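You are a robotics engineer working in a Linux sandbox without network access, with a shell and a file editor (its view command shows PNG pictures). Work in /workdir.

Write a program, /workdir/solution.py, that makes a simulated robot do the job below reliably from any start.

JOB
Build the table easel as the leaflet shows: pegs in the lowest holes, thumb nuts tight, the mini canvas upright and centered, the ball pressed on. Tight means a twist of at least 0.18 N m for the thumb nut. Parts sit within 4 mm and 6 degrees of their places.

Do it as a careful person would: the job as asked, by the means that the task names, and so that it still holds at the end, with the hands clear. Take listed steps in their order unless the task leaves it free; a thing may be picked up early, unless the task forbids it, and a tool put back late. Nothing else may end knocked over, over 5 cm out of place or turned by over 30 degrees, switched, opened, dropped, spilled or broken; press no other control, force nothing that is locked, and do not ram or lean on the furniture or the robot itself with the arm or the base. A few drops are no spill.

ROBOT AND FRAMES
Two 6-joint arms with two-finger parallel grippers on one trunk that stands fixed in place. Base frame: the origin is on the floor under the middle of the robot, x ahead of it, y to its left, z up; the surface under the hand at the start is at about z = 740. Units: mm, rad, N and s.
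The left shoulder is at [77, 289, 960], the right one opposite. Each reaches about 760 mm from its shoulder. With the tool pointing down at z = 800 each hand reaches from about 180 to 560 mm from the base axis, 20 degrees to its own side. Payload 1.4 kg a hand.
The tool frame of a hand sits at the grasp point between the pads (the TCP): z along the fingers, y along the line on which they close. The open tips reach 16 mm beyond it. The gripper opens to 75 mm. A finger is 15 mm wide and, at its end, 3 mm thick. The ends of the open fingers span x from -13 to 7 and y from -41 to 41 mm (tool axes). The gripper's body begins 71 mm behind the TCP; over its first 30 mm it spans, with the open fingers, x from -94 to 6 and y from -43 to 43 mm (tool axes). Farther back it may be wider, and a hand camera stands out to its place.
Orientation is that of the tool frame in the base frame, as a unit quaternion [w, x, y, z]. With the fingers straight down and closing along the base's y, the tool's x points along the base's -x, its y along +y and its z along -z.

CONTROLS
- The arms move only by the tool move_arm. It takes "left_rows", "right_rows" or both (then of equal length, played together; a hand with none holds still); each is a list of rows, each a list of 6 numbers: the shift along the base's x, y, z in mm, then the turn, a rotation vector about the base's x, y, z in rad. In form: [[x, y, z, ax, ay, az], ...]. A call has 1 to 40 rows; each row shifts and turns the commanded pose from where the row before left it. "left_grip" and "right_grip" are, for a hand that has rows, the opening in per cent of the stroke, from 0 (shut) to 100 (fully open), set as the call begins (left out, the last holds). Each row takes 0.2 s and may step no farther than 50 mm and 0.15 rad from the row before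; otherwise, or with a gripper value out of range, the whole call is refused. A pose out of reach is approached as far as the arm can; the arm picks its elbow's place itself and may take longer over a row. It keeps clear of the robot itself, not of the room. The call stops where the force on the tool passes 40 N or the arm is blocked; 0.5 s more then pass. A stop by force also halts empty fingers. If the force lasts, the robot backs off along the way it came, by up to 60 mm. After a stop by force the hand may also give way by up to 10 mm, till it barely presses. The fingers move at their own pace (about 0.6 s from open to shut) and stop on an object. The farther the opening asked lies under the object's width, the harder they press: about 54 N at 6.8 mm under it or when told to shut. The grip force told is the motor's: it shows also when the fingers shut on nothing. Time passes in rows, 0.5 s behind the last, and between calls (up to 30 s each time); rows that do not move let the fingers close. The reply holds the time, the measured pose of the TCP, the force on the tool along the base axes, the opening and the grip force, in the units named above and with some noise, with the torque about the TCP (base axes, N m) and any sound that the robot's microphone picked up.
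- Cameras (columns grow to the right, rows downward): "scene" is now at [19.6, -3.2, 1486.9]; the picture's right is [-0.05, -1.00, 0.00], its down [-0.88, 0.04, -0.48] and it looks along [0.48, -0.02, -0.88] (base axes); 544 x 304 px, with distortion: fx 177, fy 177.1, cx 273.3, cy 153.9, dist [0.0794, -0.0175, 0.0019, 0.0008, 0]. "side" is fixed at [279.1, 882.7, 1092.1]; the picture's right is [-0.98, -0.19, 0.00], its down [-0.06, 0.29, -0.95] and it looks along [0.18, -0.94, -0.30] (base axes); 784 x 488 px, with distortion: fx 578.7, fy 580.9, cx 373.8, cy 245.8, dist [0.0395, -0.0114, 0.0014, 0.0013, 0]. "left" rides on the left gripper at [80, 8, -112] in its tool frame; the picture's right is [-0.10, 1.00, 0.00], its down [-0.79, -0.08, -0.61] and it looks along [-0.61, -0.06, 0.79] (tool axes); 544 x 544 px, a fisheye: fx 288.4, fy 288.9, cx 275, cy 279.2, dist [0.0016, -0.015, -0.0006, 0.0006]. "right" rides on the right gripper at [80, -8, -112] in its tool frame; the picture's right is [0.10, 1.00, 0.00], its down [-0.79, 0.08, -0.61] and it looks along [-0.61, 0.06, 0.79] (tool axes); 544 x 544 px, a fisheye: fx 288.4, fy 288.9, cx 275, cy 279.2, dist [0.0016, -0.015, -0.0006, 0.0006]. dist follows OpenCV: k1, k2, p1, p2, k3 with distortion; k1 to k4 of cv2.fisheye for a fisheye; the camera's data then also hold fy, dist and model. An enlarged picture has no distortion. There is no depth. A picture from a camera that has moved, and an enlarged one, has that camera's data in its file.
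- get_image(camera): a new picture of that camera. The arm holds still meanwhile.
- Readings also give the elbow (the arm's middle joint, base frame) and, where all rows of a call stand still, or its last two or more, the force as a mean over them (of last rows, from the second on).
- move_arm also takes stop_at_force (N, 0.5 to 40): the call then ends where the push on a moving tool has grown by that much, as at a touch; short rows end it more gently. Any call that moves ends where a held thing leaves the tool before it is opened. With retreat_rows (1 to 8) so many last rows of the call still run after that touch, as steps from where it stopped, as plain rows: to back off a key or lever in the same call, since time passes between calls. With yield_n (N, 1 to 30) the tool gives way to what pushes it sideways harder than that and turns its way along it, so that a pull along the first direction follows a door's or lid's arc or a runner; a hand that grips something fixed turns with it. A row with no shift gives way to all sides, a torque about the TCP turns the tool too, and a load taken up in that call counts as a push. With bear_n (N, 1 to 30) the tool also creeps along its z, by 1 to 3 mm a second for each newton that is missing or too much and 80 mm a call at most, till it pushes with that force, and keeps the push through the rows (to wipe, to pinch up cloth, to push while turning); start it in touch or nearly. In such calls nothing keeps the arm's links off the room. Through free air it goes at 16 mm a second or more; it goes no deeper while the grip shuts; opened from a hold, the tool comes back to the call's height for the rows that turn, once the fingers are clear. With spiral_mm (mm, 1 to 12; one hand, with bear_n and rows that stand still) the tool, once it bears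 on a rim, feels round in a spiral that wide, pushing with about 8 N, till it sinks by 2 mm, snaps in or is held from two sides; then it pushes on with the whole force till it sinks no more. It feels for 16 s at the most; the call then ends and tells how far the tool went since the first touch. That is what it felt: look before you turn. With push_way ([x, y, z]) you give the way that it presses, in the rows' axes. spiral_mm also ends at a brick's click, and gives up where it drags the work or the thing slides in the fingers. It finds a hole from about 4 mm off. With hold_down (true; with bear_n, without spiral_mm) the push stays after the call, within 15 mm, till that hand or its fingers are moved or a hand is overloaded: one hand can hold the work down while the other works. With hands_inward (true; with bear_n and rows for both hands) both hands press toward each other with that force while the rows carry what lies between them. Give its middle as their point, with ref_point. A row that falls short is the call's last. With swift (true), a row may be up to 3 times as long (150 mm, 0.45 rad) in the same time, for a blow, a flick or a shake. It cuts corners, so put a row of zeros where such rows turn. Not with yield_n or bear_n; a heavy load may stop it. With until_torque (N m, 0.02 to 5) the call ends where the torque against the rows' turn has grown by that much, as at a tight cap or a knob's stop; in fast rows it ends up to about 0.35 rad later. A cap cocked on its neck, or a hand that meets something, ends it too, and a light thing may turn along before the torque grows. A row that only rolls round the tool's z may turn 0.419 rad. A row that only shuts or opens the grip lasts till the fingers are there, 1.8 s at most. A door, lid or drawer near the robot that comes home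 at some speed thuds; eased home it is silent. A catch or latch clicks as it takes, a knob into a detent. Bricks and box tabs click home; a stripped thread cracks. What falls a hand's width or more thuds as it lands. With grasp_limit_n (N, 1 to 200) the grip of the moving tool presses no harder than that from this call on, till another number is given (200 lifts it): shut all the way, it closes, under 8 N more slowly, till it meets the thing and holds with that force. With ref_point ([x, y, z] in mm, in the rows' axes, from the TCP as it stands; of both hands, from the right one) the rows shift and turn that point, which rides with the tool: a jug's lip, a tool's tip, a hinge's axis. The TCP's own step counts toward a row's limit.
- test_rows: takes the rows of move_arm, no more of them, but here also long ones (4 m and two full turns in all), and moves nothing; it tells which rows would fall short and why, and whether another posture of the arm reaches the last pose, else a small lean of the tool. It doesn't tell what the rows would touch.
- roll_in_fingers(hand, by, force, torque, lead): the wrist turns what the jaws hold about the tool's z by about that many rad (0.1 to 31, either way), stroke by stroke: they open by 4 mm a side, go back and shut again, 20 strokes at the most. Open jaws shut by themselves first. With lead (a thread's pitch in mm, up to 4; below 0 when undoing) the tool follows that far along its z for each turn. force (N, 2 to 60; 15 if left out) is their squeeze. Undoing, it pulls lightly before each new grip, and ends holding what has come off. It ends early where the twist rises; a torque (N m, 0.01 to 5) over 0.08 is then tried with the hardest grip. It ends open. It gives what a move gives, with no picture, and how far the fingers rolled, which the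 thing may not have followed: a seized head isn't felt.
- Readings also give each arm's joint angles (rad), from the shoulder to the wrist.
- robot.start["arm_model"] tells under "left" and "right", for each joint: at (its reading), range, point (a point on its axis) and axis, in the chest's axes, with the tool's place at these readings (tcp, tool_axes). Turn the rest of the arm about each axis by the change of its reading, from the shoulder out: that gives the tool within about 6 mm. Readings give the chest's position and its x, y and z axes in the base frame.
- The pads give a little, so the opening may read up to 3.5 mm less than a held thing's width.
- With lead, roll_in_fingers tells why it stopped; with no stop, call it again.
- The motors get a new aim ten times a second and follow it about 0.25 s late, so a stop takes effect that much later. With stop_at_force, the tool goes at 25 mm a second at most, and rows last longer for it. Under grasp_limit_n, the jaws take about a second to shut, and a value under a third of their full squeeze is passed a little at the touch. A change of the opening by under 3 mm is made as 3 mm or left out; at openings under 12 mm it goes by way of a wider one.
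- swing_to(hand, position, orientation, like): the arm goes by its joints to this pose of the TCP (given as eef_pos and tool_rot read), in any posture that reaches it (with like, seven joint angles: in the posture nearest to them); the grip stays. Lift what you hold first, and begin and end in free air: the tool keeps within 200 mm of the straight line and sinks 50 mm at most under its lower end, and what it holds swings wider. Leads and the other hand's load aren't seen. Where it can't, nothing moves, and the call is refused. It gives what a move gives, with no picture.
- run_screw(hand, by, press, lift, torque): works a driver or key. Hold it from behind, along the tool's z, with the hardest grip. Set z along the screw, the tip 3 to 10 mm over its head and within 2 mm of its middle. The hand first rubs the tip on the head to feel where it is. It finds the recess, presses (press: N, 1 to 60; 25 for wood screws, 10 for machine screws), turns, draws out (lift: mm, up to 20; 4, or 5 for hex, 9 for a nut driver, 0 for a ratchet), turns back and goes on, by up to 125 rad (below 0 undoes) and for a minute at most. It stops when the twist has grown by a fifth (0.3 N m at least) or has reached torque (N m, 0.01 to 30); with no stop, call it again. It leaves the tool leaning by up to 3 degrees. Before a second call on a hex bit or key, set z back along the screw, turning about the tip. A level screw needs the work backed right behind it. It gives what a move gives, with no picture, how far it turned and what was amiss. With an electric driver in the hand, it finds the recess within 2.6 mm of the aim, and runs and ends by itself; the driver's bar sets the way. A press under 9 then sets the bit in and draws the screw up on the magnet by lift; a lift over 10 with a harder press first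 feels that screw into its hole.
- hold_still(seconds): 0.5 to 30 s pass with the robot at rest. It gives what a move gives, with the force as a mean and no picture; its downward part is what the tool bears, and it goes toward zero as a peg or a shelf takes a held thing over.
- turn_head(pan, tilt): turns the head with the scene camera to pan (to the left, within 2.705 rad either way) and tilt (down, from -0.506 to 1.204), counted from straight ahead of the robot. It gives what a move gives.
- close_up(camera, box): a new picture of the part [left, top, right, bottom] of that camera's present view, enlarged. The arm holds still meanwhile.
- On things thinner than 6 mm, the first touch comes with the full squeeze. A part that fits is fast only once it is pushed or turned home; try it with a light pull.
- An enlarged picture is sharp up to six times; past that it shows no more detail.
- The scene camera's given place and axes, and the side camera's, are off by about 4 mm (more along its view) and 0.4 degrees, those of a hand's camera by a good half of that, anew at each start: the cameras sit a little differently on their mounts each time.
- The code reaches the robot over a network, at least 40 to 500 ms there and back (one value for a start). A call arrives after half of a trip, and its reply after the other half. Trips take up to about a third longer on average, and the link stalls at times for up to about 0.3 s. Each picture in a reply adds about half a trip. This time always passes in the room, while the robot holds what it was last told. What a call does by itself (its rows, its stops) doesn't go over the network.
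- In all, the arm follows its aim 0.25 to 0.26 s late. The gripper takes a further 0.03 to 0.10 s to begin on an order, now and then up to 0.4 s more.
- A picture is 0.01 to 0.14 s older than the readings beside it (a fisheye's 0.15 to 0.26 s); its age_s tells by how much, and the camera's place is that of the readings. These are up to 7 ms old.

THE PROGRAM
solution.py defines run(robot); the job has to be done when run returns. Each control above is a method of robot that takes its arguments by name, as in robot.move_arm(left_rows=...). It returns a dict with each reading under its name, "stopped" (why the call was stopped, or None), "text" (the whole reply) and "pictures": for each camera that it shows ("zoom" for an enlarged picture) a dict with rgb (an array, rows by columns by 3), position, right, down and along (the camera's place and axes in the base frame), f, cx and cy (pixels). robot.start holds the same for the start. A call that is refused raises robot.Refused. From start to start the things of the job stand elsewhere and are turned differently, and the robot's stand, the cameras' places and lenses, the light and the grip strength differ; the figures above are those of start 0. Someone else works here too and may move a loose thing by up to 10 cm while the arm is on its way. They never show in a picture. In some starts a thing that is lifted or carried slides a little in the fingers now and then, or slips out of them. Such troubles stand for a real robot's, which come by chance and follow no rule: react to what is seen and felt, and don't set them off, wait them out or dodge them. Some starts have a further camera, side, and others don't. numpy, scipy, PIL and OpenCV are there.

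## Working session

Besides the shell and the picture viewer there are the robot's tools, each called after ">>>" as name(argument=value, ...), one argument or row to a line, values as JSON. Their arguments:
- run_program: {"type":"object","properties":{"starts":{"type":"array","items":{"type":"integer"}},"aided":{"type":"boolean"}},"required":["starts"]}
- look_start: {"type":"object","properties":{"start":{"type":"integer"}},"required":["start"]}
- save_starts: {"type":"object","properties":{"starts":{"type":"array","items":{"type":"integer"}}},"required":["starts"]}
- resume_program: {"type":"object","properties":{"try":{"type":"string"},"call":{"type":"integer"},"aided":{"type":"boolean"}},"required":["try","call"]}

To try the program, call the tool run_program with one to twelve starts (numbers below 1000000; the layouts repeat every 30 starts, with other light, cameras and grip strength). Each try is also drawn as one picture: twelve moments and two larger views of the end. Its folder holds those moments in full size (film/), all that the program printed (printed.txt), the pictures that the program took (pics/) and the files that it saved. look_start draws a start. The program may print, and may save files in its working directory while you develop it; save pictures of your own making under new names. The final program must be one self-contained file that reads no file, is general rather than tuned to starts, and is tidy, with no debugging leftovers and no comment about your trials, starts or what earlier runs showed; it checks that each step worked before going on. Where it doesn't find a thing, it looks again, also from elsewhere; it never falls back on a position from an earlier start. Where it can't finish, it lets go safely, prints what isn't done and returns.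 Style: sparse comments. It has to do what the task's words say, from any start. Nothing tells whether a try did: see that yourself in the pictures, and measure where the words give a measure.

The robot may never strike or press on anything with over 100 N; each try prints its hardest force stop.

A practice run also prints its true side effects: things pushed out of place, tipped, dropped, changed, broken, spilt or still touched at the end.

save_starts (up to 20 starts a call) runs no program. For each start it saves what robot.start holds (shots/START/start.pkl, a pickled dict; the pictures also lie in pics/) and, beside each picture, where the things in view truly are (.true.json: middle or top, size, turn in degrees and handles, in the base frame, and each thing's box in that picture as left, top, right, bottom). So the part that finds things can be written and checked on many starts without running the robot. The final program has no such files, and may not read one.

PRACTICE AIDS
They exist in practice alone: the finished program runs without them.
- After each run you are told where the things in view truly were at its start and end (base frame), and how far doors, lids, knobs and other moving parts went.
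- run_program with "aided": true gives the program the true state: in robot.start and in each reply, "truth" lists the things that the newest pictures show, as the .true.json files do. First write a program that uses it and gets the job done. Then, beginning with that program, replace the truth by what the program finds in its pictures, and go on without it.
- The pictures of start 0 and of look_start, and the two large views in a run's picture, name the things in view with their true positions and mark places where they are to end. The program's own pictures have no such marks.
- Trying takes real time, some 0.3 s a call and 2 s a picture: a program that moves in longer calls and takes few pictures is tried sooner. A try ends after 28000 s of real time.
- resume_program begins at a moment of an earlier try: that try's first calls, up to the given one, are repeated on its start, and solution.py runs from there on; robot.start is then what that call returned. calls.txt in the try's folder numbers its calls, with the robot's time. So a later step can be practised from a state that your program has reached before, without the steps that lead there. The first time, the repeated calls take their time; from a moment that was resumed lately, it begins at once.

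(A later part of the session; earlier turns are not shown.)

>>> run_program(
  starts=[1020,1021,1022,1023,1024,1025,1026,1027,1028,1029],
  aided=false,
)

```text
start 1020: the program ran to its end; ended at 2032 s after 887 calls; force stops 0; side effects: none; picture: runs/089_start1020/film.png
truly, at the start (base frame, mm): easel base middle [558.0, 5.0, 764.0], turned 171.0 degrees; easel upright middle [430.0, 271.0, 748.0], turned 2.0 degrees; ledge peg middle [523.0, -274.0, 747.0], turned -21.0 degrees; easel upright middle [465.0, 286.0, 748.0], turned 0.0 degrees; ledge peg middle [379.0, -59.0, 747.0], turned 47.0 degrees; canvas ledge middle [422.0, -468.0, 750.0], turned 13.0 degrees; cross rail middle [606.0, -392.0, 748.0], turned -120.0 degrees; easel mast middle [350.0, 282.0, 746.0], turned 9.0 degrees; mini canvas middle [553.0, 322.0, 821.0], turned -78.0 degrees; canvas clamp middle [584.0, -149.0, 753.0], turned -62.0 degrees; thumb nut middle [455.0, -226.0, 747.0], turned 110.0 degrees; thumb nut middle [311.0, -239.0, 747.0], turned -123.0 degrees; mast ball middle [330.0, 52.0, 751.0], turned 50.0 degrees; peg holder middle [360.0, -350.0, 755.0], turned -90.0 degrees; canvas holder middle [554.0, 322.0, 755.0], turned -78.0 degrees
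truly, at the end (base frame, mm): easel base middle [366.0, 30.0, 764.0], turned 88.0 degrees; easel upright middle [380.0, 95.0, 848.0], turned 86.0 degrees; ledge peg middle [387.0, -36.0, 803.0], turned 95.0 degrees; easel upright middle [375.0, -35.0, 848.0], turned 86.0 degrees; ledge peg middle [392.0, 94.0, 803.0], turned 98.0 degrees; canvas ledge middle [396.0, 29.0, 821.0], turned 88.0 degrees; cross rail middle [366.0, 30.0, 916.0], turned -92.0 degrees; easel mast middle [370.0, 30.0, 887.0], turned 88.0 degrees; mini canvas middle [393.0, 27.0, 898.0], turned 88.0 degrees; canvas clamp middle [368.0, 29.0, 976.0], turned 88.0 degrees; thumb nut middle [360.0, -35.0, 931.0], turned -131.0 degrees; thumb nut middle [365.0, 95.0, 931.0], turned -78.0 degrees; mast ball middle [347.0, 31.0, 1015.0], turned -29.0 degrees; peg holder middle [360.0, -350.0, 755.0], turned -90.0 degrees; canvas holder middle [550.0, 323.0, 755.0], turned -78.0 degrees; wine charm box middle [380.0, -790.0, 753.0], turned -82.0 degrees
The easel is built.

start 1021: the program ran to its end; ended at 1862 s after 842 calls; force stops 0; side effects: none; picture: runs/089_start1021/film.png
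truly, at the start (base frame, mm): easel base middle [551.0, 133.0, 764.0], turned 5.0 degrees; easel upright middle [566.0, 399.0, 748.0], turned -11.0 degrees; ledge peg middle [392.0, -389.0, 747.0], turned -2.0 degrees; easel upright middle [450.0, 337.0, 748.0], turned 12.0 degrees; ledge peg middle [378.0, 53.0, 747.0], turned -50.0 degrees; canvas ledge middle [574.0, -83.0, 750.0], turned 20.0 degrees; cross rail middle [549.0, -243.0, 748.0], turned 17.0 degrees; easel mast middle [378.0, 291.0, 746.0], turned 0.0 degrees; mini canvas middle [738.0, 366.0, 821.0], turned -99.0 degrees; canvas clamp middle [723.0, 56.0, 753.0], turned -112.0 degrees; thumb nut middle [494.0, -325.0, 747.0], turned -168.0 degrees; thumb nut middle [420.0, -159.0, 747.0], turned 130.0 degrees; mast ball middle [729.0, -206.0, 751.0], turned -16.0 degrees; peg holder middle [410.0, -300.0, 755.0], turned -90.0 degrees; wine charm box middle [430.0, -740.0, 753.0], turned -82.0 degrees
truly, at the end (base frame, mm): easel base middle [416.0, -101.0, 764.0], turned 89.0 degrees; easel upright middle [429.0, -36.0, 848.0], turned 88.0 degrees; ledge peg middle [437.0, -166.0, 803.0], turned 93.0 degrees; easel upright middle [426.0, -166.0, 848.0], turned 88.0 degrees; ledge peg middle [441.0, -36.0, 803.0], turned 84.0 degrees; canvas ledge middle [446.0, -101.0, 821.0], turned 89.0 degrees; cross rail middle [415.0, -100.0, 916.0], turned 89.0 degrees; easel mast middle [419.0, -101.0, 887.0], turned 89.0 degrees; mini canvas middle [442.0, -100.0, 898.0], turned 89.0 degrees; canvas clamp middle [416.0, -100.0, 976.0], turned 89.0 degrees; thumb nut middle [411.0, -165.0, 931.0], turned -146.0 degrees; thumb nut middle [414.0, -36.0, 931.0], turned 12.0 degrees; mast ball middle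 [395.0, -100.0, 1015.0], turned 43.0 degrees; peg holder middle [410.0, -300.0, 755.0], turned -90.0 degrees; wine charm box middle [430.0, -740.0, 753.0], turned -82.0 degrees
The easel is built.

start 1022: the program ran to its end; ended at 1682 s after 764 calls; force stops 0; side effects: none; picture: runs/089_start1022/film.png
truly, at the start (base frame, mm): easel base middle [517.0, 110.0, 764.0], turned -87.0 degrees; easel upright middle [418.0, 458.0, 748.0], turned -3.0 degrees; ledge peg middle [388.0, -104.0, 747.0], turned 152.0 degrees; easel upright middle [565.0, 392.0, 748.0], turned -6.0 degrees; ledge peg middle [440.0, -213.0, 747.0], turned 76.0 degrees; canvas ledge middle [533.0, -52.0, 750.0], turned 3.0 degrees; cross rail middle [580.0, -152.0, 748.0], turned -13.0 degrees; easel mast middle [347.0, 341.0, 746.0], turned -3.0 degrees; mini canvas middle [721.0, 381.0, 821.0], turned -85.0 degrees; canvas clamp middle [296.0, -123.0, 753.0], turned -178.0 degrees; thumb nut middle [362.0, -43.0, 747.0], turned -45.0 degrees; thumb nut middle [468.0, -362.0, 747.0], turned -4.0 degrees; mast ball middle [523.0, -291.0, 751.0], turned -48.0 degrees; peg holder middle [360.0, -250.0, 755.0], turned -90.0 degrees; wine charm box middle [380.0, -690.0, 753.0], turned -82.0 degrees; varnish jar middle [380.0, -790.0, 760.0], turned -90.0 degrees
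truly, at the end (base frame, mm): easel base middle [390.0, 94.0, 764.0], turned -177.0 degrees; easel upright middle [454.0, 108.0, 848.0], turned 2.0 degrees; ledge peg middle [323.0, 113.0, 803.0], turned -180.0 degrees; easel upright middle [324.0, 101.0, 848.0], turned 2.0 degrees; ledge peg middle [453.0, 121.0, 803.0], turned 160.0 degrees; canvas ledge middle [389.0, 124.0, 821.0], turned -177.0 degrees; cross rail middle [389.0, 92.0, 916.0], turned 4.0 degrees; easel mast middle [389.0, 97.0, 887.0], turned 3.0 degrees; mini canvas middle [388.0, 120.0, 898.0], turned -177.0 degrees; canvas clamp middle [389.0, 94.0, 976.0], turned -177.0 degrees; thumb nut middle [455.0, 93.0, 931.0], turned -139.0 degrees; thumb nut middle [325.0, 86.0, 931.0], turned -53.0 degrees; mast ball middle [391.0, 73.0, 1015.0], turned -48.0 degrees; peg holder middle [360.0, -250.0, 755.0], turned -90.0 degrees; wine charm box middle [380.0, -690.0, 753.0], turned -82.0 degrees; varnish jar middle [380.0, -790.0, 760.0], turned -90.0 degrees
The easel is built.

start 1023: the program ran to its end; ended at 1660 s after 767 calls; force stops 0; side effects: none; picture: runs/089_start1023/film.png
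truly, at the start (base frame, mm): easel base middle [486.0, 133.0, 764.0], turned -156.0 degrees; easel upright middle [363.0, 415.0, 748.0], turned 0.0 degrees; ledge peg middle [492.0, -23.0, 747.0], turned -146.0 degrees; easel upright middle [435.0, 426.0, 748.0], turned 24.0 degrees; ledge peg middle [395.0, -168.0, 747.0], turned 33.0 degrees; canvas ledge middle [410.0, -91.0, 750.0], turned 179.0 degrees; cross rail middle [527.0, -323.0, 748.0], turned 169.0 degrees; easel mast middle [302.0, 468.0, 746.0], turned 3.0 degrees; mini canvas middle [600.0, 466.0, 821.0], turned -121.0 degrees; canvas clamp middle [589.0, -82.0, 753.0], turned 146.0 degrees; thumb nut middle [445.0, -241.0, 747.0], turned -155.0 degrees; thumb nut middle [311.0, -10.0, 747.0], turned 108.0 degrees; mast ball middle [389.0, -231.0, 751.0], turned 161.0 degrees; peg holder middle [310.0, -200.0, 755.0], turned -90.0 degrees
truly, at the end (base frame, mm): easel base middle [335.0, -7.0, 764.0], turned 178.0 degrees; easel upright middle [270.0, 7.0, 848.0], turned -4.0 degrees; ledge peg middle [271.0, 19.0, 803.0], turned -176.0 degrees; easel upright middle [401.0, 2.0, 848.0], turned -4.0 degrees; ledge peg middle [402.0, 14.0, 803.0], turned 173.0 degrees; canvas ledge middle [337.0, 23.0, 821.0], turned 178.0 degrees; cross rail middle [336.0, -7.0, 916.0], turned 178.0 degrees; easel mast middle [335.0, -3.0, 887.0], turned -2.0 degrees; mini canvas middle [337.0, 20.0, 898.0], turned 177.0 degrees; canvas clamp middle [335.0, -6.0, 976.0], turned 178.0 degrees; thumb nut middle [400.0, -13.0, 931.0], turned -166.0 degrees; thumb nut middle [270.0, -8.0, 931.0], turned 174.0 degrees; mast ball middle [334.0, -26.0, 1015.0], turned 175.0 degrees; wine charm box middle [330.0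, -640.0, 753.0], turned -82.0 degrees; varnish jar middle [330.0, -740.0, 760.0], turned -90.0 degrees; brush box middle [440.0, -680.0, 751.0], turned -92.0 degrees
The easel is built.

start 1024: the program ran to its end; ended at 1840 s after 776 calls; force stops 0; side effects: none; picture: runs/089_start1024/film.png
truly, at the start (base frame, mm): easel base middle [564.0, 191.0, 764.0], turned -1.0 degrees; easel upright middle [504.0, 469.0, 748.0], turned -1.0 degrees; ledge peg middle [318.0, 257.0, 747.0], turned 81.0 degrees; easel upright middle [440.0, 514.0, 748.0], turned 10.0 degrees; ledge peg middle [305.0, -113.0, 747.0], turned -107.0 degrees; canvas ledge middle [332.0, 25.0, 750.0], turned -91.0 degrees; cross rail middle [476.0, 38.0, 748.0], turned -20.0 degrees; easel mast middle [368.0, 565.0, 746.0], turned 1.0 degrees; mini canvas middle [652.0, 498.0, 821.0], turned -114.0 degrees; canvas clamp middle [604.0, -154.0, 753.0], turned 76.0 degrees; thumb nut middle [432.0, -110.0, 747.0], turned 76.0 degrees; thumb nut middle [584.0, -245.0, 747.0], turned 10.0 degrees; mast ball middle [540.0, -67.0, 751.0], turned -75.0 degrees; wine charm box middle [380.0, -590.0, 753.0], turned -82.0 degrees; peg holder middle [360.0, -150.0, 755.0], turned -90.0 degrees; varnish jar middle [380.0, -690.0, 760.0], turned -90.0 degrees
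truly, at the end (base frame, mm): easel base middle [407.0, 29.0, 764.0], turned 164.0 degrees; easel upright middle [473.0, 22.0, 848.0], turned -17.0 degrees; ledge peg middle [477.0, 34.0, 803.0], turned 159.0 degrees; easel upright middle [348.0, 57.0, 848.0], turned -17.0 degrees; ledge peg middle [351.0, 68.0, 803.0], turned 159.0 degrees; canvas ledge middle [416.0, 58.0, 821.0], turned 164.0 degrees; cross rail middle [408.0, 28.0, 916.0], turned -16.0 degrees; easel mast middle [409.0, 32.0, 887.0], turned -16.0 degrees; mini canvas middle [416.0, 55.0, 898.0], turned 164.0 degrees; canvas clamp middle [409.0, 28.0, 976.0], turned 164.0 degrees; thumb nut middle [469.0, 8.0, 931.0], turned 45.0 degrees; thumb nut middle [344.0, 43.0, 931.0], turned 139.0 degrees; mast ball middle [403.0, 9.0, 1015.0], turned -66.0 degrees; wine charm box middle [380.0, -590.0, 753.0], turned -82.0 degrees; varnish jar middle [380.0, -690.0, 760.0], turned -90.0 degrees; brush box middle [490.0, -630.0, 751.0], turned -92.0 degrees
The easel is built.

start 1025: the program ran to its end; ended at 2035 s after 899 calls; force stops 0; side effects: none; picture: runs/089_start1025/film.png
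truly, at the start (base frame, mm): easel base middle [536.0, 176.0, 764.0], turned 61.0 degrees; easel upright middle [392.0, 446.0, 748.0], turned -10.0 degrees; ledge peg middle [371.0, 83.0, 747.0], turned 152.0 degrees; easel upright middle [457.0, 476.0, 748.0], turned 1.0 degrees; ledge peg middle [315.0, 114.0, 747.0], turned 146.0 degrees; canvas ledge middle [472.0, -24.0, 750.0], turned 2.0 degrees; cross rail middle [481.0, -147.0, 748.0], turned 5.0 degrees; easel mast middle [337.0, 494.0, 746.0], turned 2.0 degrees; mini canvas middle [611.0, 493.0, 821.0], turned -63.0 degrees; canvas clamp middle [297.0, -127.0, 753.0], turned -4.0 degrees; thumb nut middle [618.0, -210.0, 747.0], turned 117.0 degrees; thumb nut middle [480.0, -233.0, 747.0], turned -147.0 degrees; mast ball middle [620.0, -64.0, 751.0], turned -145.0 degrees; wine charm box middle [380.0, -640.0, 753.0], turned -82.0 degrees; peg holder middle [360.0, -200.0, 755.0], turned -90.0 degrees; varnish jar middle [380.0, -740.0, 760.0], turned -90.0 degrees
truly, at the end (base frame, mm): easel base middle [369.0, 42.0, 764.0], turned 89.0 degrees; easel upright middle [382.0, 107.0, 848.0], turned 87.0 degrees; ledge peg middle [391.0, -24.0, 803.0], turned 61.0 degrees; easel upright middle [379.0, -23.0, 848.0], turned 87.0 degrees; ledge peg middle [394.0, 107.0, 803.0], turned 82.0 degrees; canvas ledge middle [400.0, 42.0, 821.0], turned 89.0 degrees; cross rail middle [368.0, 42.0, 916.0], turned 88.0 degrees; easel mast middle [373.0, 42.0, 887.0], turned 88.0 degrees; mini canvas middle [396.0, 41.0, 898.0], turned 89.0 degrees; canvas clamp middle [370.0, 42.0, 976.0], turned 88.0 degrees; thumb nut middle [367.0, 107.0, 931.0], turned -162.0 degrees; thumb nut middle [364.0,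 -23.0, 931.0], turned 147.0 degrees; mast ball middle [349.0, 43.0, 1015.0], turned -72.0 degrees; wine charm box middle [380.0, -640.0, 753.0], turned -82.0 degrees; varnish jar middle [380.0, -740.0, 760.0], turned -90.0 degrees; peg holder middle [360.0, -200.0, 755.0], turned -90.0 degrees
The easel is built.

start 1026: the program ran to its end; ended at 2310 s after 1099 calls; force stops 0; side effects: none; picture: runs/089_start1026/film.png
truly, at the start (base frame, mm): easel base middle [547.0, 183.0, 764.0], turned 2.0 degrees; easel upright middle [468.0, 400.0, 748.0], turned 5.0 degrees; ledge peg middle [367.0, 25.0, 747.0], turned 24.0 degrees; easel upright middle [515.0, 436.0, 748.0], turned 0.0 degrees; ledge peg middle [493.0, -357.0, 747.0], turned -157.0 degrees; canvas ledge middle [523.0, 4.0, 750.0], turned -1.0 degrees; cross rail middle [538.0, -119.0, 748.0], turned -6.0 degrees; easel mast middle [397.0, 387.0, 746.0], turned -3.0 degrees; mini canvas middle [614.0, 456.0, 821.0], turned -71.0 degrees; canvas clamp middle [665.0, -204.0, 753.0], turned -130.0 degrees; thumb nut middle [589.0, -60.0, 747.0], turned 115.0 degrees; thumb nut middle [684.0, -13.0, 747.0], turned -173.0 degrees; mast ball middle [359.0, -62.0, 751.0], turned 40.0 degrees; peg holder middle [410.0, -200.0, 755.0], turned -90.0 degrees
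truly, at the end (base frame, mm): easel base middle [481.0, 104.0, 764.0], turned 43.0 degrees; easel upright middle [441.0, 52.0, 848.0], turned 41.0 degrees; ledge peg middle [545.0, 132.0, 803.0], turned 47.0 degrees; easel upright middle [537.0, 140.0, 848.0], turned 41.0 degrees; ledge peg middle [450.0, 43.0, 803.0], turned 49.0 degrees; canvas ledge middle [502.0, 82.0, 821.0], turned 43.0 degrees; cross rail middle [481.0, 106.0, 916.0], turned 43.0 degrees; easel mast middle [484.0, 102.0, 887.0], turned 43.0 degrees; mini canvas middle [500.0, 85.0, 898.0], turned 43.0 degrees; canvas clamp middle [482.0, 106.0, 976.0], turned 43.0 degrees; thumb nut middle [431.0, 63.0, 931.0], turned 154.0 degrees; thumb nut middle [527.0, 151.0, 931.0], turned -40.0 degrees; mast ball middle [468.0, 120.0, 1015.0], turned 59.0 degrees; wine charm box middle [430.0, -640.0, 753.0], turned -82.0 degrees; varnish jar middle [430.0, -740.0, 760.0], turned -90.0 degrees; peg holder middle [410.0, -200.0, 755.0], turned -90.0 degrees
The easel is built.

start 1027: the program ran to its end; ended at 2117 s after 875 calls; force stops 0; side effects: none; picture: runs/089_start1027/film.png
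truly, at the start (base frame, mm): easel base middle [488.0, 184.0, 764.0], turned -138.0 degrees; easel upright middle [347.0, 457.0, 748.0], turned 3.0 degrees; ledge peg middle [422.0, -200.0, 747.0], turned 87.0 degrees; easel upright middle [410.0, 448.0, 748.0], turned -5.0 degrees; ledge peg middle [445.0, -118.0, 747.0], turned -41.0 degrees; canvas ledge middle [289.0, 128.0, 750.0], turned 85.0 degrees; cross rail middle [357.0, -28.0, 748.0], turned -7.0 degrees; easel mast middle [292.0, 498.0, 746.0], turned 4.0 degrees; mini canvas middle [510.0, 468.0, 821.0], turned -108.0 degrees; canvas clamp middle [522.0, -37.0, 753.0], turned -139.0 degrees; thumb nut middle [267.0, -126.0, 747.0], turned 54.0 degrees; thumb nut middle [618.0, -75.0, 747.0], turned -154.0 degrees; mast ball middle [612.0, -5.0, 751.0], turned -87.0 degrees; peg holder middle [310.0, -200.0, 755.0], turned -90.0 degrees; wine charm box middle [330.0, -640.0, 753.0], turned -82.0 degrees; canvas holder middle [510.0, 468.0, 755.0], turned -108.0 degrees
truly, at the end (base frame, mm): easel base middle [338.0, 121.0, 764.0], turned -180.0 degrees; easel upright middle [403.0, 133.0, 848.0], turned -1.0 degrees; ledge peg middle [403.0, 145.0, 803.0], turned 173.0 degrees; easel upright middle [273.0, 132.0, 848.0], turned 0.0 degrees; ledge peg middle [273.0, 144.0, 803.0], turned -175.0 degrees; canvas ledge middle [338.0, 151.0, 821.0], turned -180.0 degrees; cross rail middle [338.0, 121.0, 916.0], turned 1.0 degrees; easel mast middle [339.0, 125.0, 887.0], turned 1.0 degrees; mini canvas middle [339.0, 149.0, 898.0], turned 180.0 degrees; canvas clamp middle [339.0, 122.0, 976.0], turned -180.0 degrees; thumb nut middle [403.0, 118.0, 931.0], turned 94.0 degrees; thumb nut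 middle [274.0, 117.0, 931.0], turned -110.0 degrees; mast ball middle [340.0, 102.0, 1015.0], turned -113.0 degrees; wine charm box middle [330.0, -640.0, 753.0], turned -82.0 degrees; canvas holder middle [510.0, 468.0, 755.0], turned -108.0 degrees; varnish jar middle [330.0, -740.0, 760.0], turned -90.0 degrees
The easel is built.

start 1028: the program ran to its end; ended at 1756 s after 792 calls; force stops 0; side effects: none; picture: runs/089_start1028/film.png
truly, at the start (base frame, mm): easel base middle [336.0, 140.0, 764.0], turned -171.0 degrees; easel upright middle [284.0, 445.0, 748.0], turned -1.0 degrees; ledge peg middle [188.0, 57.0, 747.0], turned 15.0 degrees; easel upright middle [360.0, 410.0, 748.0], turned -24.0 degrees; ledge peg middle [397.0, -271.0, 747.0], turned -88.0 degrees; canvas ledge middle [347.0, -32.0, 750.0], turned 173.0 degrees; cross rail middle [285.0, -159.0, 748.0], turned -6.0 degrees; easel mast middle [236.0, 414.0, 746.0], turned -4.0 degrees; mini canvas middle [582.0, 366.0, 821.0], turned -84.0 degrees; canvas clamp middle [517.0, -300.0, 753.0], turned 179.0 degrees; thumb nut middle [581.0, -156.0, 747.0], turned 120.0 degrees; thumb nut middle [315.0, -395.0, 747.0], turned 10.0 degrees; mast ball middle [516.0, 10.0, 751.0], turned 67.0 degrees; peg holder middle [260.0, -250.0, 755.0], turned -90.0 degrees; canvas holder middle [583.0, 366.0, 755.0], turned -84.0 degrees; leaflet middle [735.0, -76.0, 873.0], turned -94.0 degrees
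truly, at the end (base frame, mm): easel base middle [331.0, 25.0, 764.0], turned 165.0 degrees; easel upright middle [397.0, 19.0, 848.0], turned -17.0 degrees; ledge peg middle [400.0, 31.0, 803.0], turned 159.0 degrees; easel upright middle [272.0, 53.0, 848.0], turned -17.0 degrees; ledge peg middle [275.0, 65.0, 803.0], turned 161.0 degrees; canvas ledge middle [340.0, 54.0, 821.0], turned 165.0 degrees; cross rail middle [331.0, 25.0, 916.0], turned -15.0 degrees; easel mast middle [332.0, 29.0, 887.0], turned -15.0 degrees; mini canvas middle [339.0, 51.0, 898.0], turned 165.0 degrees; canvas clamp middle [331.0, 26.0, 976.0], turned 165.0 degrees; thumb nut middle [268.0, 39.0, 931.0], turned 71.0 degrees; thumb nut middle [393.0, 5.0, 931.0], turned -53.0 degrees; mast ball middle [326.0, 6.0, 1015.0], turned 28.0 degrees; wine charm box middle [280.0, -690.0, 753.0], turned -82.0 degrees; peg holder middle [260.0, -250.0, 755.0], turned -90.0 degrees; brush box middle [390.0, -730.0, 751.0], turned -92.0 degrees
The easel is built.

start 1029: the program ran to its end; ended at 1855 s after 820 calls; force stops 0; side effects: none; picture: runs/089_start1029/film.png
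truly, at the start (base frame, mm): easel base middle [402.0, 237.0, 764.0], turned -124.0 degrees; easel upright middle [498.0, 482.0, 748.0], turned -1.0 degrees; ledge peg middle [312.0, -65.0, 747.0], turned 113.0 degrees; easel upright middle [407.0, 483.0, 748.0], turned 9.0 degrees; ledge peg middle [618.0, -172.0, 747.0], turned -94.0 degrees; canvas ledge middle [430.0, 24.0, 750.0], turned -167.0 degrees; cross rail middle [435.0, -72.0, 748.0], turned 178.0 degrees; easel mast middle [329.0, 561.0, 746.0], turned 1.0 degrees; mini canvas middle [678.0, 510.0, 821.0], turned -118.0 degrees; canvas clamp middle [363.0, -250.0, 753.0], turned -109.0 degrees; thumb nut middle [630.0, 191.0, 747.0], turned -11.0 degrees; thumb nut middle [650.0, -69.0, 747.0], turned -12.0 degrees; mast ball middle [645.0, 244.0, 751.0], turned 34.0 degrees; wine charm box middle [380.0, -590.0, 753.0], turned -82.0 degrees; peg holder middle [360.0, -150.0, 755.0], turned -90.0 degrees; varnish jar middle [380.0, -690.0, 760.0], turned -90.0 degrees
truly, at the end (base frame, mm): easel base middle [406.0, 203.0, 764.0], turned 105.0 degrees; easel upright middle [400.0, 268.0, 848.0], turned 103.0 degrees; ledge peg middle [445.0, 145.0, 803.0], turned 78.0 degrees; easel upright middle [433.0, 143.0, 848.0], turned 104.0 degrees; ledge peg middle [412.0, 271.0, 803.0], turned 100.0 degrees; canvas ledge middle [435.0, 210.0, 821.0], turned 105.0 degrees; cross rail middle [404.0, 203.0, 916.0], turned 106.0 degrees; easel mast middle [409.0, 204.0, 887.0], turned 106.0 degrees; mini canvas middle [432.0, 210.0, 898.0], turned 105.0 degrees; canvas clamp middle [405.0, 203.0, 976.0], turned 105.0 degrees; thumb nut middle [385.0, 264.0, 931.0], turned -87.0 degrees; thumb nut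 middle [419.0, 139.0, 931.0], turned 49.0 degrees; mast ball middle [386.0, 198.0, 1015.0], turned -28.0 degrees; wine charm box middle [380.0, -590.0, 753.0], turned -82.0 degrees; varnish jar middle [380.0, -690.0, 760.0], turned -90.0 degrees; brush box middle [490.0, -630.0, 751.0], turned -92.0 degrees
The easel is built.
```

```bash
cd /workdir && ls runs/089_start1020 && cat t_lean.py && python t_lean.py 'runs/089_start*'; for d in runs/089_start*; do echo "== $d: $(cat $d/printed.txt | tr '\n' '|' | cut -c1-300)"; grep -n -i "left the tool\|thud\|crack\|blocked" $d/calls.txt | cut -c1-220; done
```

```text
calls.txt
film
film.png
pics
printed.txt
solution.py
import glob,re,sys,numpy as np
np.set_printoptions(precision=2,suppress=True,linewidth=200)
names='up0 up1 peg0 peg1 ledge rail nut0 nut1 mast canvas clamp ball'.split()
S={}
for d in sorted(glob.glob(sys.argv[1])):
    try: L=open(d+'/log.txt').read().split('\n')
    except: continue
    g=lambda l:[list(map(int,x.split(','))) for x in re.findall(r'\[(-?\d+,-?\d+,-?\d+)\]',l)]
    for l in L:
        if l.startswith(('CLOCK','VERDICT')):
            n=int(l.split()[1]) if l[0]=='C' else 99; a=g(l)
            if n>=0 and len(a)==min(n+1,12) and np.abs(a).max()<9: S.setdefault(n,[]).append(a)
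for ax in (1,2,0):
    print('axis',ax,'     ',*[f'{n:>6}' for n in names])
    for n in sorted(S): print(f'{n:3d} n={len(S[n]):3d}   ',*[f'{v:6.2f}' for v in np.mean(S[n],0)[:,ax]])
print('std y  ',*[f'{v:6.2f}' for v in np.std(S[99],0)[:,1]])
print('std x  ',*[f'{v:6.2f}' for v in np.std(S[99],0)[:,0]])
axis 1          up0    up1   peg0   peg1  ledge   rail   nut0   nut1   mast canvas  clamp   ball
axis 2          up0    up1   peg0   peg1  ledge   rail   nut0   nut1   mast canvas  clamp   ball
axis 0          up0    up1   peg0   peg1  ledge   rail   nut0   nut1   mast canvas  clamp   ball
== runs/089_start1020: The easel is built.|
== runs/089_start1021: The easel is built.|
== runs/089_start1022: The easel is built.|
== runs/089_start1023: The easel is built.|
== runs/089_start1024: The easel is built.|
== runs/089_start1025: The easel is built.|
== runs/089_start1026: The easel is built.|
== runs/089_start1027: The easel is built.|
== runs/089_start1028: The easel is built.|
== runs/089_start1029: The easel is built.|Traceback (most recent call last):
  File "/workdir/t_lean.py", line 16, in <module>
    print('std y  ',*[f'{v:6.2f}' for v in np.std(S[99],0)[:,1]])
                                                  ~^^^^
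KeyError: 99
```

View /workdir/runs/089_start1026/film.png

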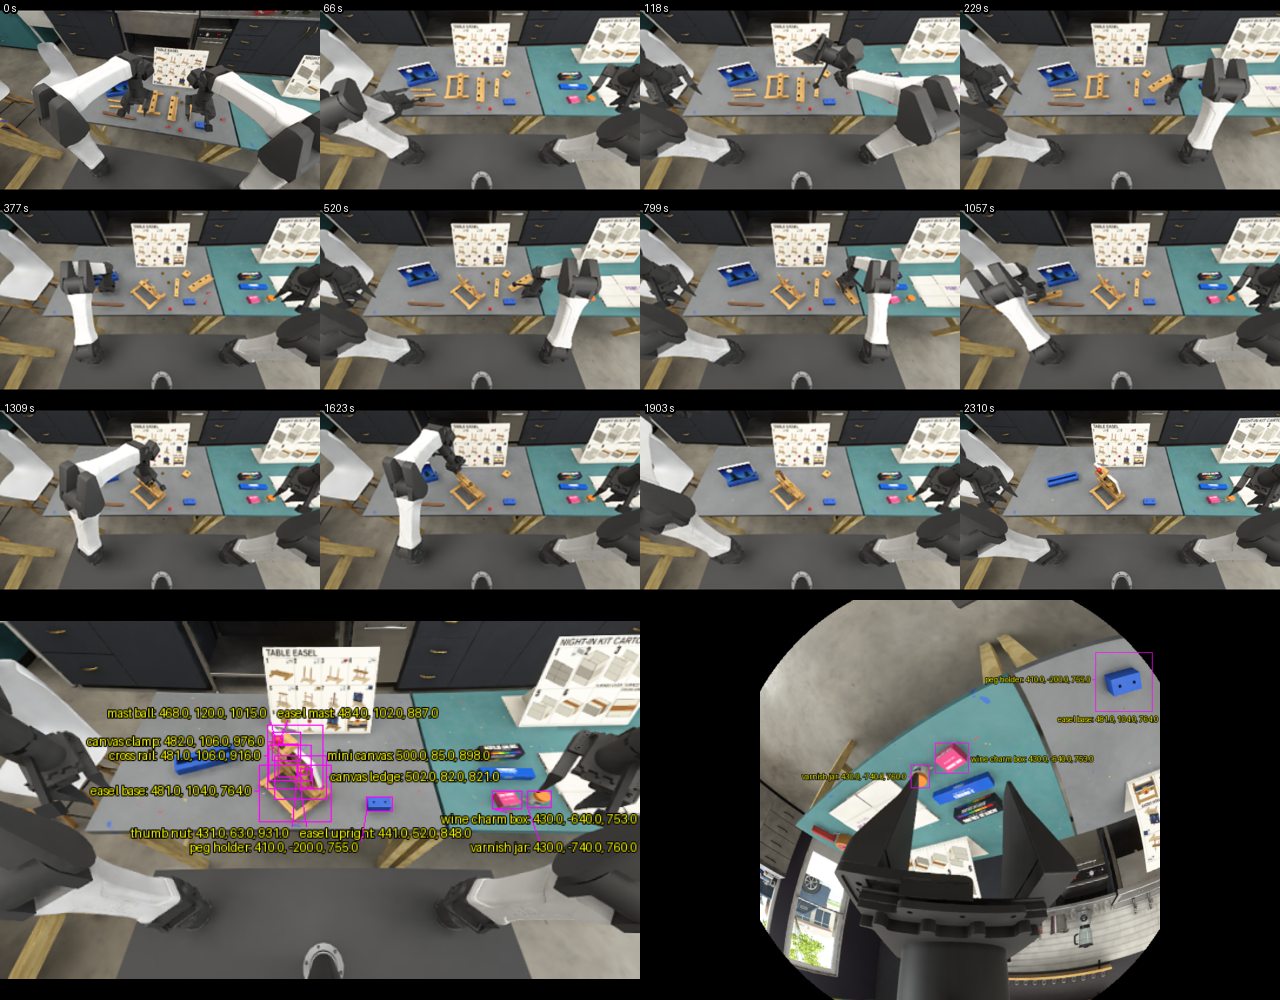

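```bash
cd /workdir && head -5 runs/089_start1026/calls.txt; awk '{$1="";$2="";$3=""; print}' runs/089_start1026/calls.txt | sed 's/[-0-9.]\+/N/g' | sort | uniq -c | sort -rn | head -20; grep -l "left the tool" runs/0[78]*/calls.txt | head; grep -h -i "stop" runs/089_start*/calls.txt | sed 's/[-0-9.]\+/N/g' | cut -c1-160 | sort | uniq -c | sort -rn | head -20
```

```text
1 4.6 s move_arm
2 9.4 s move_arm
3 10.8 s turn_head
4 10.9 s get_image
5 10.9 s close_up
    697    move_arm
    282    close_up
    119    get_image
      1    turn_head
```

```bash
cd /workdir && sed -n 1,140p src/h_*.py | head -150; ls src
```

```text
# ---------------------------------------------------------------- room to move

FAR = 45.0
PLATFORM = Node(np.eye(4), shape=Shape(BLACK).box((-100, 170), (-440, 440), (790, 860))
                .box((-80, 40), (-50, 50), (860, 1600)).done())
LIMB_RADII = np.r_[np.full(6, 55.0), np.linspace(52, 42, 7), 38, 38]
BULK_POINTS = np.array([(-44, 0, -130), (-44, 0, -70), (-10, 0, -15), (88, 0, -117), (35, 0, -122)], float)
BULK_RADII = np.array([45.0, 72, 52, 26, 22])


def limb_balls(arm, P, A):
    upper, fore = np.linspace(0, 1, 7)[:6, None], np.linspace(0, 1, 7)[:, None]
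    return np.concatenate([P[:, 1:2] * (1 - upper) + P[:, 2:3] * upper, P[:, 2:3] * (1 - fore) + P[:, 3:4] * fore,
                           P[:, 4:5], P[:, 4:5] + 60 * SIDE[arm.hand] * A[:, 4:5]], 1)


def ball_gaps(a, ra, b, rb):
    return (norm(a[:, :, None] - b[:, None], axis=-1) - ra[:, None] - rb).min((1, 2))


def cloud_gaps(points, radii, T, bodies):
    """The least distance between the bodies and a cloud of balls carried along the poses T."""
    best, middle = np.full(len(T), FAR), (points.min(0) + points.max(0)) / 2
    size, centres = (norm(points - middle, axis=1) + radii).max(), apply(T, [middle])[:, 0]
    for body in bodies:
        back, shape = inv(body.world()), body.shape
        c = apply(back, centres)
        near = np.flatnonzero(norm(np.maximum(0, np.maximum(shape.low - c, c - shape.high)), axis=1) < size + FAR)
        for k in batches(len(near), 100000 // len(points)):
            own = apply(back @ T[near[k]], points)
            boxed = np.maximum(shape.low - own, own - shape.high)
            boxed = np.maximum(np.maximum(boxed[..., 0], boxed[..., 1]), boxed[..., 2]) - radii
            i, j = np.nonzero(boxed < FAR)
            if i.size:
                exact = np.maximum(shape.distance(own[i, j]) - radii[j], boxed[i, j])
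                np.minimum.at(best, near[k[i]], exact)
    return best


def table_gaps(points, radii, T):
    return (T[:, 2, :3] @ points.T - radii).min(1) + T[:, 2, 3] - TABLE


def hand_gaps(T, gap, bodies, tip_grace=0.0):
    points = HAND_POINTS + np.outer(HAND_SLIDE * gap, EY)
    best = cloud_gaps(points, HAND_RADII, T, bodies)
    return np.minimum(best, table_gaps(points, HAND_RADII - tip_grace * (points[:, 2] > -12), T))


def part_gaps(kind, T, bodies, table=True):
    points = CLOUDS[kind]
    best = cloud_gaps(points, np.zeros(len(points)), T, bodies)
    return np.minimum(best, table_gaps(points, 0, T)) if table else best


class Space:
    """What one arm has to keep clear of, as it is now or with the given opening and load."""

    def __init__(self, arm, other, bodies, gap, load=None, other_q=None):
        self.arm, self.gap, self.load = arm, gap, load
        self.bodies = [b for b in bodies if b is not arm.held] + [PLATFORM]
        self.other = None
        if other is not None:
            P, A, T = other.links(other.q[None] if other_q is None else other_q)
            self.other = np.concatenate([limb_balls(other, P, A), apply(T, BULK_POINTS)], 1).reshape(1, -1, 3)
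            self.other_radii = np.tile(np.r_[LIMB_RADII, BULK_RADII], len(T)) + 15

    def limbs(self, q):
        P, A, T = self.arm.links(q)
        balls, bulk = limb_balls(self.arm, P, A), apply(T, BULK_POINTS)
        best = np.minimum((balls[..., 2] - LIMB_RADII).min(1) - TABLE,
                          ball_gaps(bulk, BULK_RADII, balls[:, :10], LIMB_RADII[:10]))
        # Close to the arm's first axis, the wrist can't be steered by poses.
        best = np.minimum(best, ((P[:, 4] - P[:, 0]) * (P[:, 1] - P[:, 0])).sum(1) / 20 - 70)
        for body in self.bodies:
            own = apply(inv(body.world()), balls[:, 3:])
            boxed = norm(np.maximum(0, np.maximum(body.shape.low - own, own - body.shape.high)), axis=-1)
            if (boxed - LIMB_RADII[3:]).min() < FAR:
                exact = np.maximum(body.shape.distance(own.reshape(-1, 3)).reshape(boxed.shape), boxed)
                best = np.minimum(best, (exact - LIMB_RADII[3:]).min(1))
        if self.other is not None:
            best = np.minimum(best, ball_gaps(np.concatenate([balls, bulk], 1), np.r_[LIMB_RADII, BULK_RADII],
                                              self.other, self.other_radii))
        if self.load is not None:
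            points = apply(T @ self.load[1], CLOUDS[self.load[0]][::6])
            best = np.minimum(best, ball_gaps(points, np.zeros(points.shape[1]), balls[:, :13], LIMB_RADII[:13]))
            if self.other is not None:
                best = np.minimum(best, ball_gaps(points, np.zeros(points.shape[1]), self.other, self.other_radii))
        return best

    def gaps(self, q):
        T = self.arm.links(q)[2]
        best = np.minimum(self.limbs(q), hand_gaps(T, self.gap, self.bodies))
        if self.load is not None:
            best = np.minimum(best, part_gaps(self.load[0], T @ self.load[1], self.bodies))
        return best

    def route(self, goal, margin=25.0, effort=400):
        """Corners of a joint path to the goal; the margin shrinks only near its two ends."""
        ends = np.array([self.arm.q, goal])
        spare = self.gaps(ends) - 1.5

        def free(a, b):
            q = a + (b - a) * np.linspace(0, 1, int(np.abs(b - a).max() / 0.03) + 2)[1:, None]
            need = np.minimum(margin, (spare + 70 * norm(q[:, None] - ends, axis=-1)).min(1))
            return all((self.gaps(q[k::4]) >= need[k::4]).all() for k in (2, 0, 1, 3) if k < len(q))

        if free(*ends):
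            return [goal]
        rng = np.random.default_rng(0)
        low, high = Q_LOW + self.arm.offset + 0.08, Q_HIGH + self.arm.offset - 0.08
        low[2] = 0.55
        trees = [[(ends[0], None)], [(ends[1], None)]]
        for i in range(effort):
            side = i % 2
            aim = ends[0] + rng.uniform() * (goal - ends[0]) + rng.normal(size=6) * rng.uniform(0.15, 0.9)
            aim[1] -= 0.25 * rng.uniform()
            aim = np.clip(aim, low, high)
            twig = min(trees[side], key=lambda t: norm(t[0] - aim))
            aim = twig[0] + (aim - twig[0]) * min(1.0, rng.uniform(0.3, 1.5) / norm(aim - twig[0]))
            if not free(twig[0], aim):
                continue
            trees[side].append((aim, twig))
            meet = min(trees[1 - side], key=lambda t: norm(t[0] - aim))
            if free(aim, meet[0]):
                halves = [[], []]
                for half, twig in ((halves[side], trees[side][-1]), (halves[1 - side], meet)):
                    while twig is not None:
                        half.append(twig[0])
                        twig = twig[1]
                corners, path = halves[0][::-1] + halves[1], [0]
                while path[-1] < len(corners) - 1:
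                    at = path[-1]
                    path.append(next(j for j in range(len(corners) - 1, at, -1)
                                     if j == at + 1 or free(corners[at], corners[j])))
                return [corners[j] for j in path[1:]]
        return None
a_geom.py
b_kin.py
c_cam.py
d_shape.py
e_parts.py
f_fit.py
g_arm.py
h_plan.py
i_grips.py
i_plot.py
j_bench.py
j_survey.py
k_handle.py
l_mate.py
l_nut.py
m_site.py
n_build.py
```

```bash
cd /workdir && ls runs/089_start1026/film | head -30; ls runs/089_start1026/pics | wc -l; ls runs/089_start1026/pics | tail -4; cat src/n_build.py
```

```text
00_0s.png
01_66s.png
02_118s.png
03_229s.png
04_377s.png
05_520s.png
06_799s.png
07_1057s.png
08_1309s.png
09_1623s.png
10_1903s.png
11_2310s.png
810
998_zoom.json
998_zoom.png
999_zoom.json
999_zoom.png


# ---------------------------------------------------------------- the job

# How far a nut or the ball may stand out before it is made fast.
HIGHEST_LOOSE = dict(nut=8.5, ball=4.5)
# How far any part may stand out in the end.
ALLOWED = 3.2


class Builder(Planner):
    def get_ready(self):
        for arm in self.arms:
            self.aim_camera(arm)
            arm.follow([PARKED])

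    def get_bearings(self):
        for arm in self.arms:
            arm.forget()
            self.park(arm)
        self.first_survey()
        self.base().loosen()
        for arm in self.arms:
            self.calibrate(arm)
        self.align_head()

    def line_up(self, arm, seat):
        """Brings the held part before its seat and returns the pose to seat it in."""
        thing = arm.held
        for _ in range(3):
            cost, P = self.seat_costs(arm, seat, thing, inv(thing.local())[None], np.array([arm.gap]),
                                      self.guide(seat), -2.5)
            log("line up", cost)
            if cost[0] >= NEVER:
                raise Trouble(f"the {thing.kind} is held badly")
            before = thing.local()
            self.go(arm, arm.joints(self.tool_at(arm, seat, P[0], seat.travel + 18))[0])
            self.check_hold(arm)
            slid = gap_between(before, thing.local())
            if norm(slid[:3]) + 100 * norm(slid[3:]) < 8:
                break
        return P[0]

    def lead_in(self, arm, seat, P, mouths):
        self.at_seat = seat, P
        for mouth in mouths:
            self.thread(arm, seat, P, mouth)
        if seat.kind in HIGHEST_LOOSE:
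            arm.slide(self.tool_at(arm, seat, P, 3 if seat.kind == "nut" else 0), 3, trust=0)
        else:
            self.send_home(arm, seat, P)
        self.release(arm, seat, P)
        self.withdraw(arm)
        self.at_seat = None
        self.find_seated(arm, seat, RIVALS)
        self.dismiss_eye()

    def insert(self, seat):
        arm = next((a for a in self.arms if a.held), None) or self.fetch(seat)
        P = self.line_up(arm, seat)
        self.post_eye(arm, seat, P, seat.mouths[0])
        self.sight(arm, seat, P, seat.mouths[0], 14 if seat.kind == "canvas" else 8)
        save(f"{SEATS.index(seat)}h{self.robot.calls}", self, P=P)
        self.lead_in(arm, seat, P, seat.mouths)

    def reseat(self, seat, afresh):
        """Takes hold of a part that doesn't sit as it should and works it home, if need be from the start."""
        thing, P = self.seated[seat], seat.poses[0]
        plan = self.direct_plan(seat, thing)
        arm = plan.arm
        log("RESEAT", seat.kind, arm.hand, plan.cost, afresh)
        if plan.cost >= NEVER:
            raise Trouble(f"the {seat.kind} can't be taken hold of again")
        self.park(self.other(arm))
        self.go(arm, arm.joints(self.approach(thing.world() @ plan.shut)[2])[0], plan.gap)
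        for step in (1, 0):
            self.find_seated(arm, seat)
            arm.slide(self.approach(thing.world() @ plan.shut)[step], 6, trust=0.4)
        self.close_on(thing, plan)
        del self.seated[seat]
        self.at_seat = seat, P
        self.post_eye(arm, seat, P, 10)
        out = self.sight(arm, seat, P, seat.tell, 8)[1]
        mouths = [m for m in seat.mouths if m < out + 2 or afresh and m == seat.mouths[-1]]
        self.lead_in(arm, seat, P, [] if self.covered(seat) else mouths)

    def covered(self, seat):
        return any(s in self.seated and s.kind != seat.kind for s in SEATS[SEATS.index(seat):])

    def astray(self, seat):
        d = self.offset(self.seated[seat], seat, seat.poses[0])
        if seat.kind == "canvas":
            return abs(d[0]) > (2.5 if self.covered(seat) else 2) or abs(d[1]) > 4 or norm(d[3:]) > 5 * DEG
        return norm(np.cross(d[:3], seat.out)) > 5 or norm(np.cross(d[3:], seat.out)) > 7 * DEG

    def sits_well(self, seat):
        loose = seat.kind in HIGHEST_LOOSE and seat not in self.fastened
        return self.height(seat) < (HIGHEST_LOOSE if loose else HIGHEST)[seat.kind] and not self.astray(seat)

    def adopt(self, seat):
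        """Looks whether a part that is lost or in doubt is in its place."""
        if seat not in self.seated:
            thing = new_thing(seat.kind, self.guide(seat) @ seat.poses[0])
            self.seated[seat] = thing.put(inv(self.base().world()) @ thing.T, self.base())
            self.things.append(thing)
        self.seated[seat].doubted = False
        if not self.inspect(seat):
            self.lose(self.seated.pop(seat))
            self.survey()

    def install(self, seat):
        lost = seat not in self.seated and not self.loose(seat.kind) and not any(a.held for a in self.arms)
        if lost or seat in self.seated and self.seated[seat].doubted:
            self.adopt(seat)
        if seat not in self.seated:
            if seat.kind == "canvas":
                self.clear(self.lane())
            self.insert(seat)
        self.put_right(seat)
        if seat.kind in HIGHEST_LOOSE and seat not in self.fastened:
            (self.tighten if seat.kind == "nut" else self.press)(seat)

    def put_right(self, seat):
        """Works a part home; one that stands out by less than allowed is left so if it can't be helped."""
        for attempt in range(4):
            if seat.kind == "canvas" or not self.sits_well(seat):
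                self.inspect(seat)
            if self.sits_well(seat):
                return
            if self.height(seat) < ALLOWED and not self.astray(seat):
                if attempt or seat in self.fastened or self.direct_plan(seat, self.seated[seat]).cost >= NEVER:
                    return
            if seat in self.fastened:
                self.fastened.remove(seat)
            elif attempt < 3:
                self.reseat(seat, attempt > 0 or seat.kind != "canvas" and self.astray(seat))
        raise Trouble(f"the {seat.kind} doesn't sit in its place")

    def check(self, seat):
        if seat in self.seated and not self.inspect(seat):
            raise Trouble(f"the {seat.kind} can't be made out in its place")
        self.install(seat)

    def lay_down(self, arm):
        thing = arm.held
        rest = min(resting(thing.kind), key=lambda T: -T[2, :3] @ thing.taken_from[2, :3])
        spots, cost = self.spots(thing, rest if thing.kind == "canvas" else thing.taken_from)
        runs = self.approach(spots @ inv(thing.local()))
        cost = cost + self.reach_cost(arm, runs)
        best = np.argsort(cost)[:60]
        bodies = [t for t in self.things if t is not thing] + self.fixtures
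        cost = cost[best] + self.room_cost(arm, runs[best], np.full(len(best), min(75, arm.gap + 13)), bodies)
        self.put_down(arm, spots[best[cost.argmin()]])
        self.mistrust(thing)

    def back_out(self, arm, seat, P):
        """Draws the held part off the easel; leaves it there if it bears other parts or doesn't come."""
        d = self.offset(arm.held, seat, P)
        out = d[:3] @ seat.out
        if not self.covered(seat) and out < seat.travel + 10:
            # Level first: a part that is cocked on its guides would take the easel along.
            for height in (out + min(seat.span, SOCKET_X) * abs(d[4]), seat.travel + 10):
                arm.slide(self.tool_at(arm, seat, P, max(height, out + 2), d[:3] - out * seat.out), 5, stop_at_force=18)
        if self.covered(seat) or self.offset(arm.held, seat, P)[:3] @ seat.out < seat.mouths[0] - 3:
            self.release(arm, seat, P)
            self.seated[seat].doubted = True

    def free_hands(self, keep=()):
        """Draws the hands back from the work and lays down what they hold, save the kinds to keep."""
        for arm in sorted(self.arms, key=lambda a: a.held is None):
            if arm.held and arm.gap < 2:
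                self.lose(arm.held)
                arm.held = None
            if arm.held is None and arm.gap < KNOB_GAP - 2:
                arm.set_gap(KNOB_GAP)
            if arm.held and self.at_seat:
                self.back_out(arm, *self.at_seat)
            self.withdraw(arm)
        self.eye = self.at_seat = None
        self.steady.clear()
        for arm in self.arms:
            if arm.held and arm.held.kind not in keep:
                self.park(self.other(arm))
                self.lay_down(arm)

    def persist(self, step, attempts):
        for attempt in range(attempts):
            try:
                if attempt and self.aligned:
                    self.free_hands(["canvas"] * (attempt % 3 > 0))
                    self.survey()
                return step()
            except (Trouble, ValueError, self.robot.Refused) as trouble:
                log("TROUBLE", trouble, "" if isinstance(trouble, Trouble) else traceback.format_exc())
                save(f"t{self.robot.calls}", self)
                if attempt == attempts - 1:
                    raise

    def work(self, steps):
        """Takes the steps in turn, each with its number of attempts, and returns the names of those left undone."""
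        for i, (name, step, attempts) in enumerate(steps):
            try:
                self.persist(step, attempts)
            except Exception as trouble:
                print(f"Stopped while {name}: {trouble}.")
                self.stand_back()
                return [name for name, _, _ in steps[i:]]
        return []

    def building(self):
        return ([("getting ready", self.get_ready, 1), ("taking bearings", self.get_bearings, 6),
                 ("finding the parts", self.survey, 2), ("setting the base down", self.make_site, 12)]
                + [(f"fitting the {s.kind}", partial(self.install, s), 12) for s in SEATS])

    def tidying(self):
        return [("putting the canvas holder back", self.restore_holder, 4)]

    def checking(self):
        checks = [(f"checking the {s.kind}", partial(self.check, s), 3) for s in SEATS[-3:]]
        return checks[:-1] + [("straightening the frame", partial(self.straighten, SEATS[-1]), 3)] + checks[-1:]

    def stand_back(self):
        for step in (self.free_hands, *(partial(self.drop_gently, arm) for arm in self.arms),
                     *(partial(self.park, arm) for arm in self.arms)):
            try:
                step()
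            except Exception as trouble:
                print(f"While standing back: {trouble}")

    def drop_gently(self, arm):
        """Lowers what is still held till it rests on something, and lets go."""
        if arm.held:
            arm.slide(moved(arm.T, (TABLE - apply(arm.held.world(), arm.held.shape.verts)[:, 2].min()) * EZ), 5,
                      stop_at_force=8)
            self.let_go(arm)
            self.withdraw(arm)


def run(robot):
    builder = Builder(robot)
    unbuilt = builder.work(builder.building())
    untidy = builder.work(builder.tidying())
    undone = (unbuilt or builder.work(builder.checking())) + untidy
    builder.stand_back()
    print(f"Not done: {', '.join(undone)}." if undone else "The easel is built.")
```

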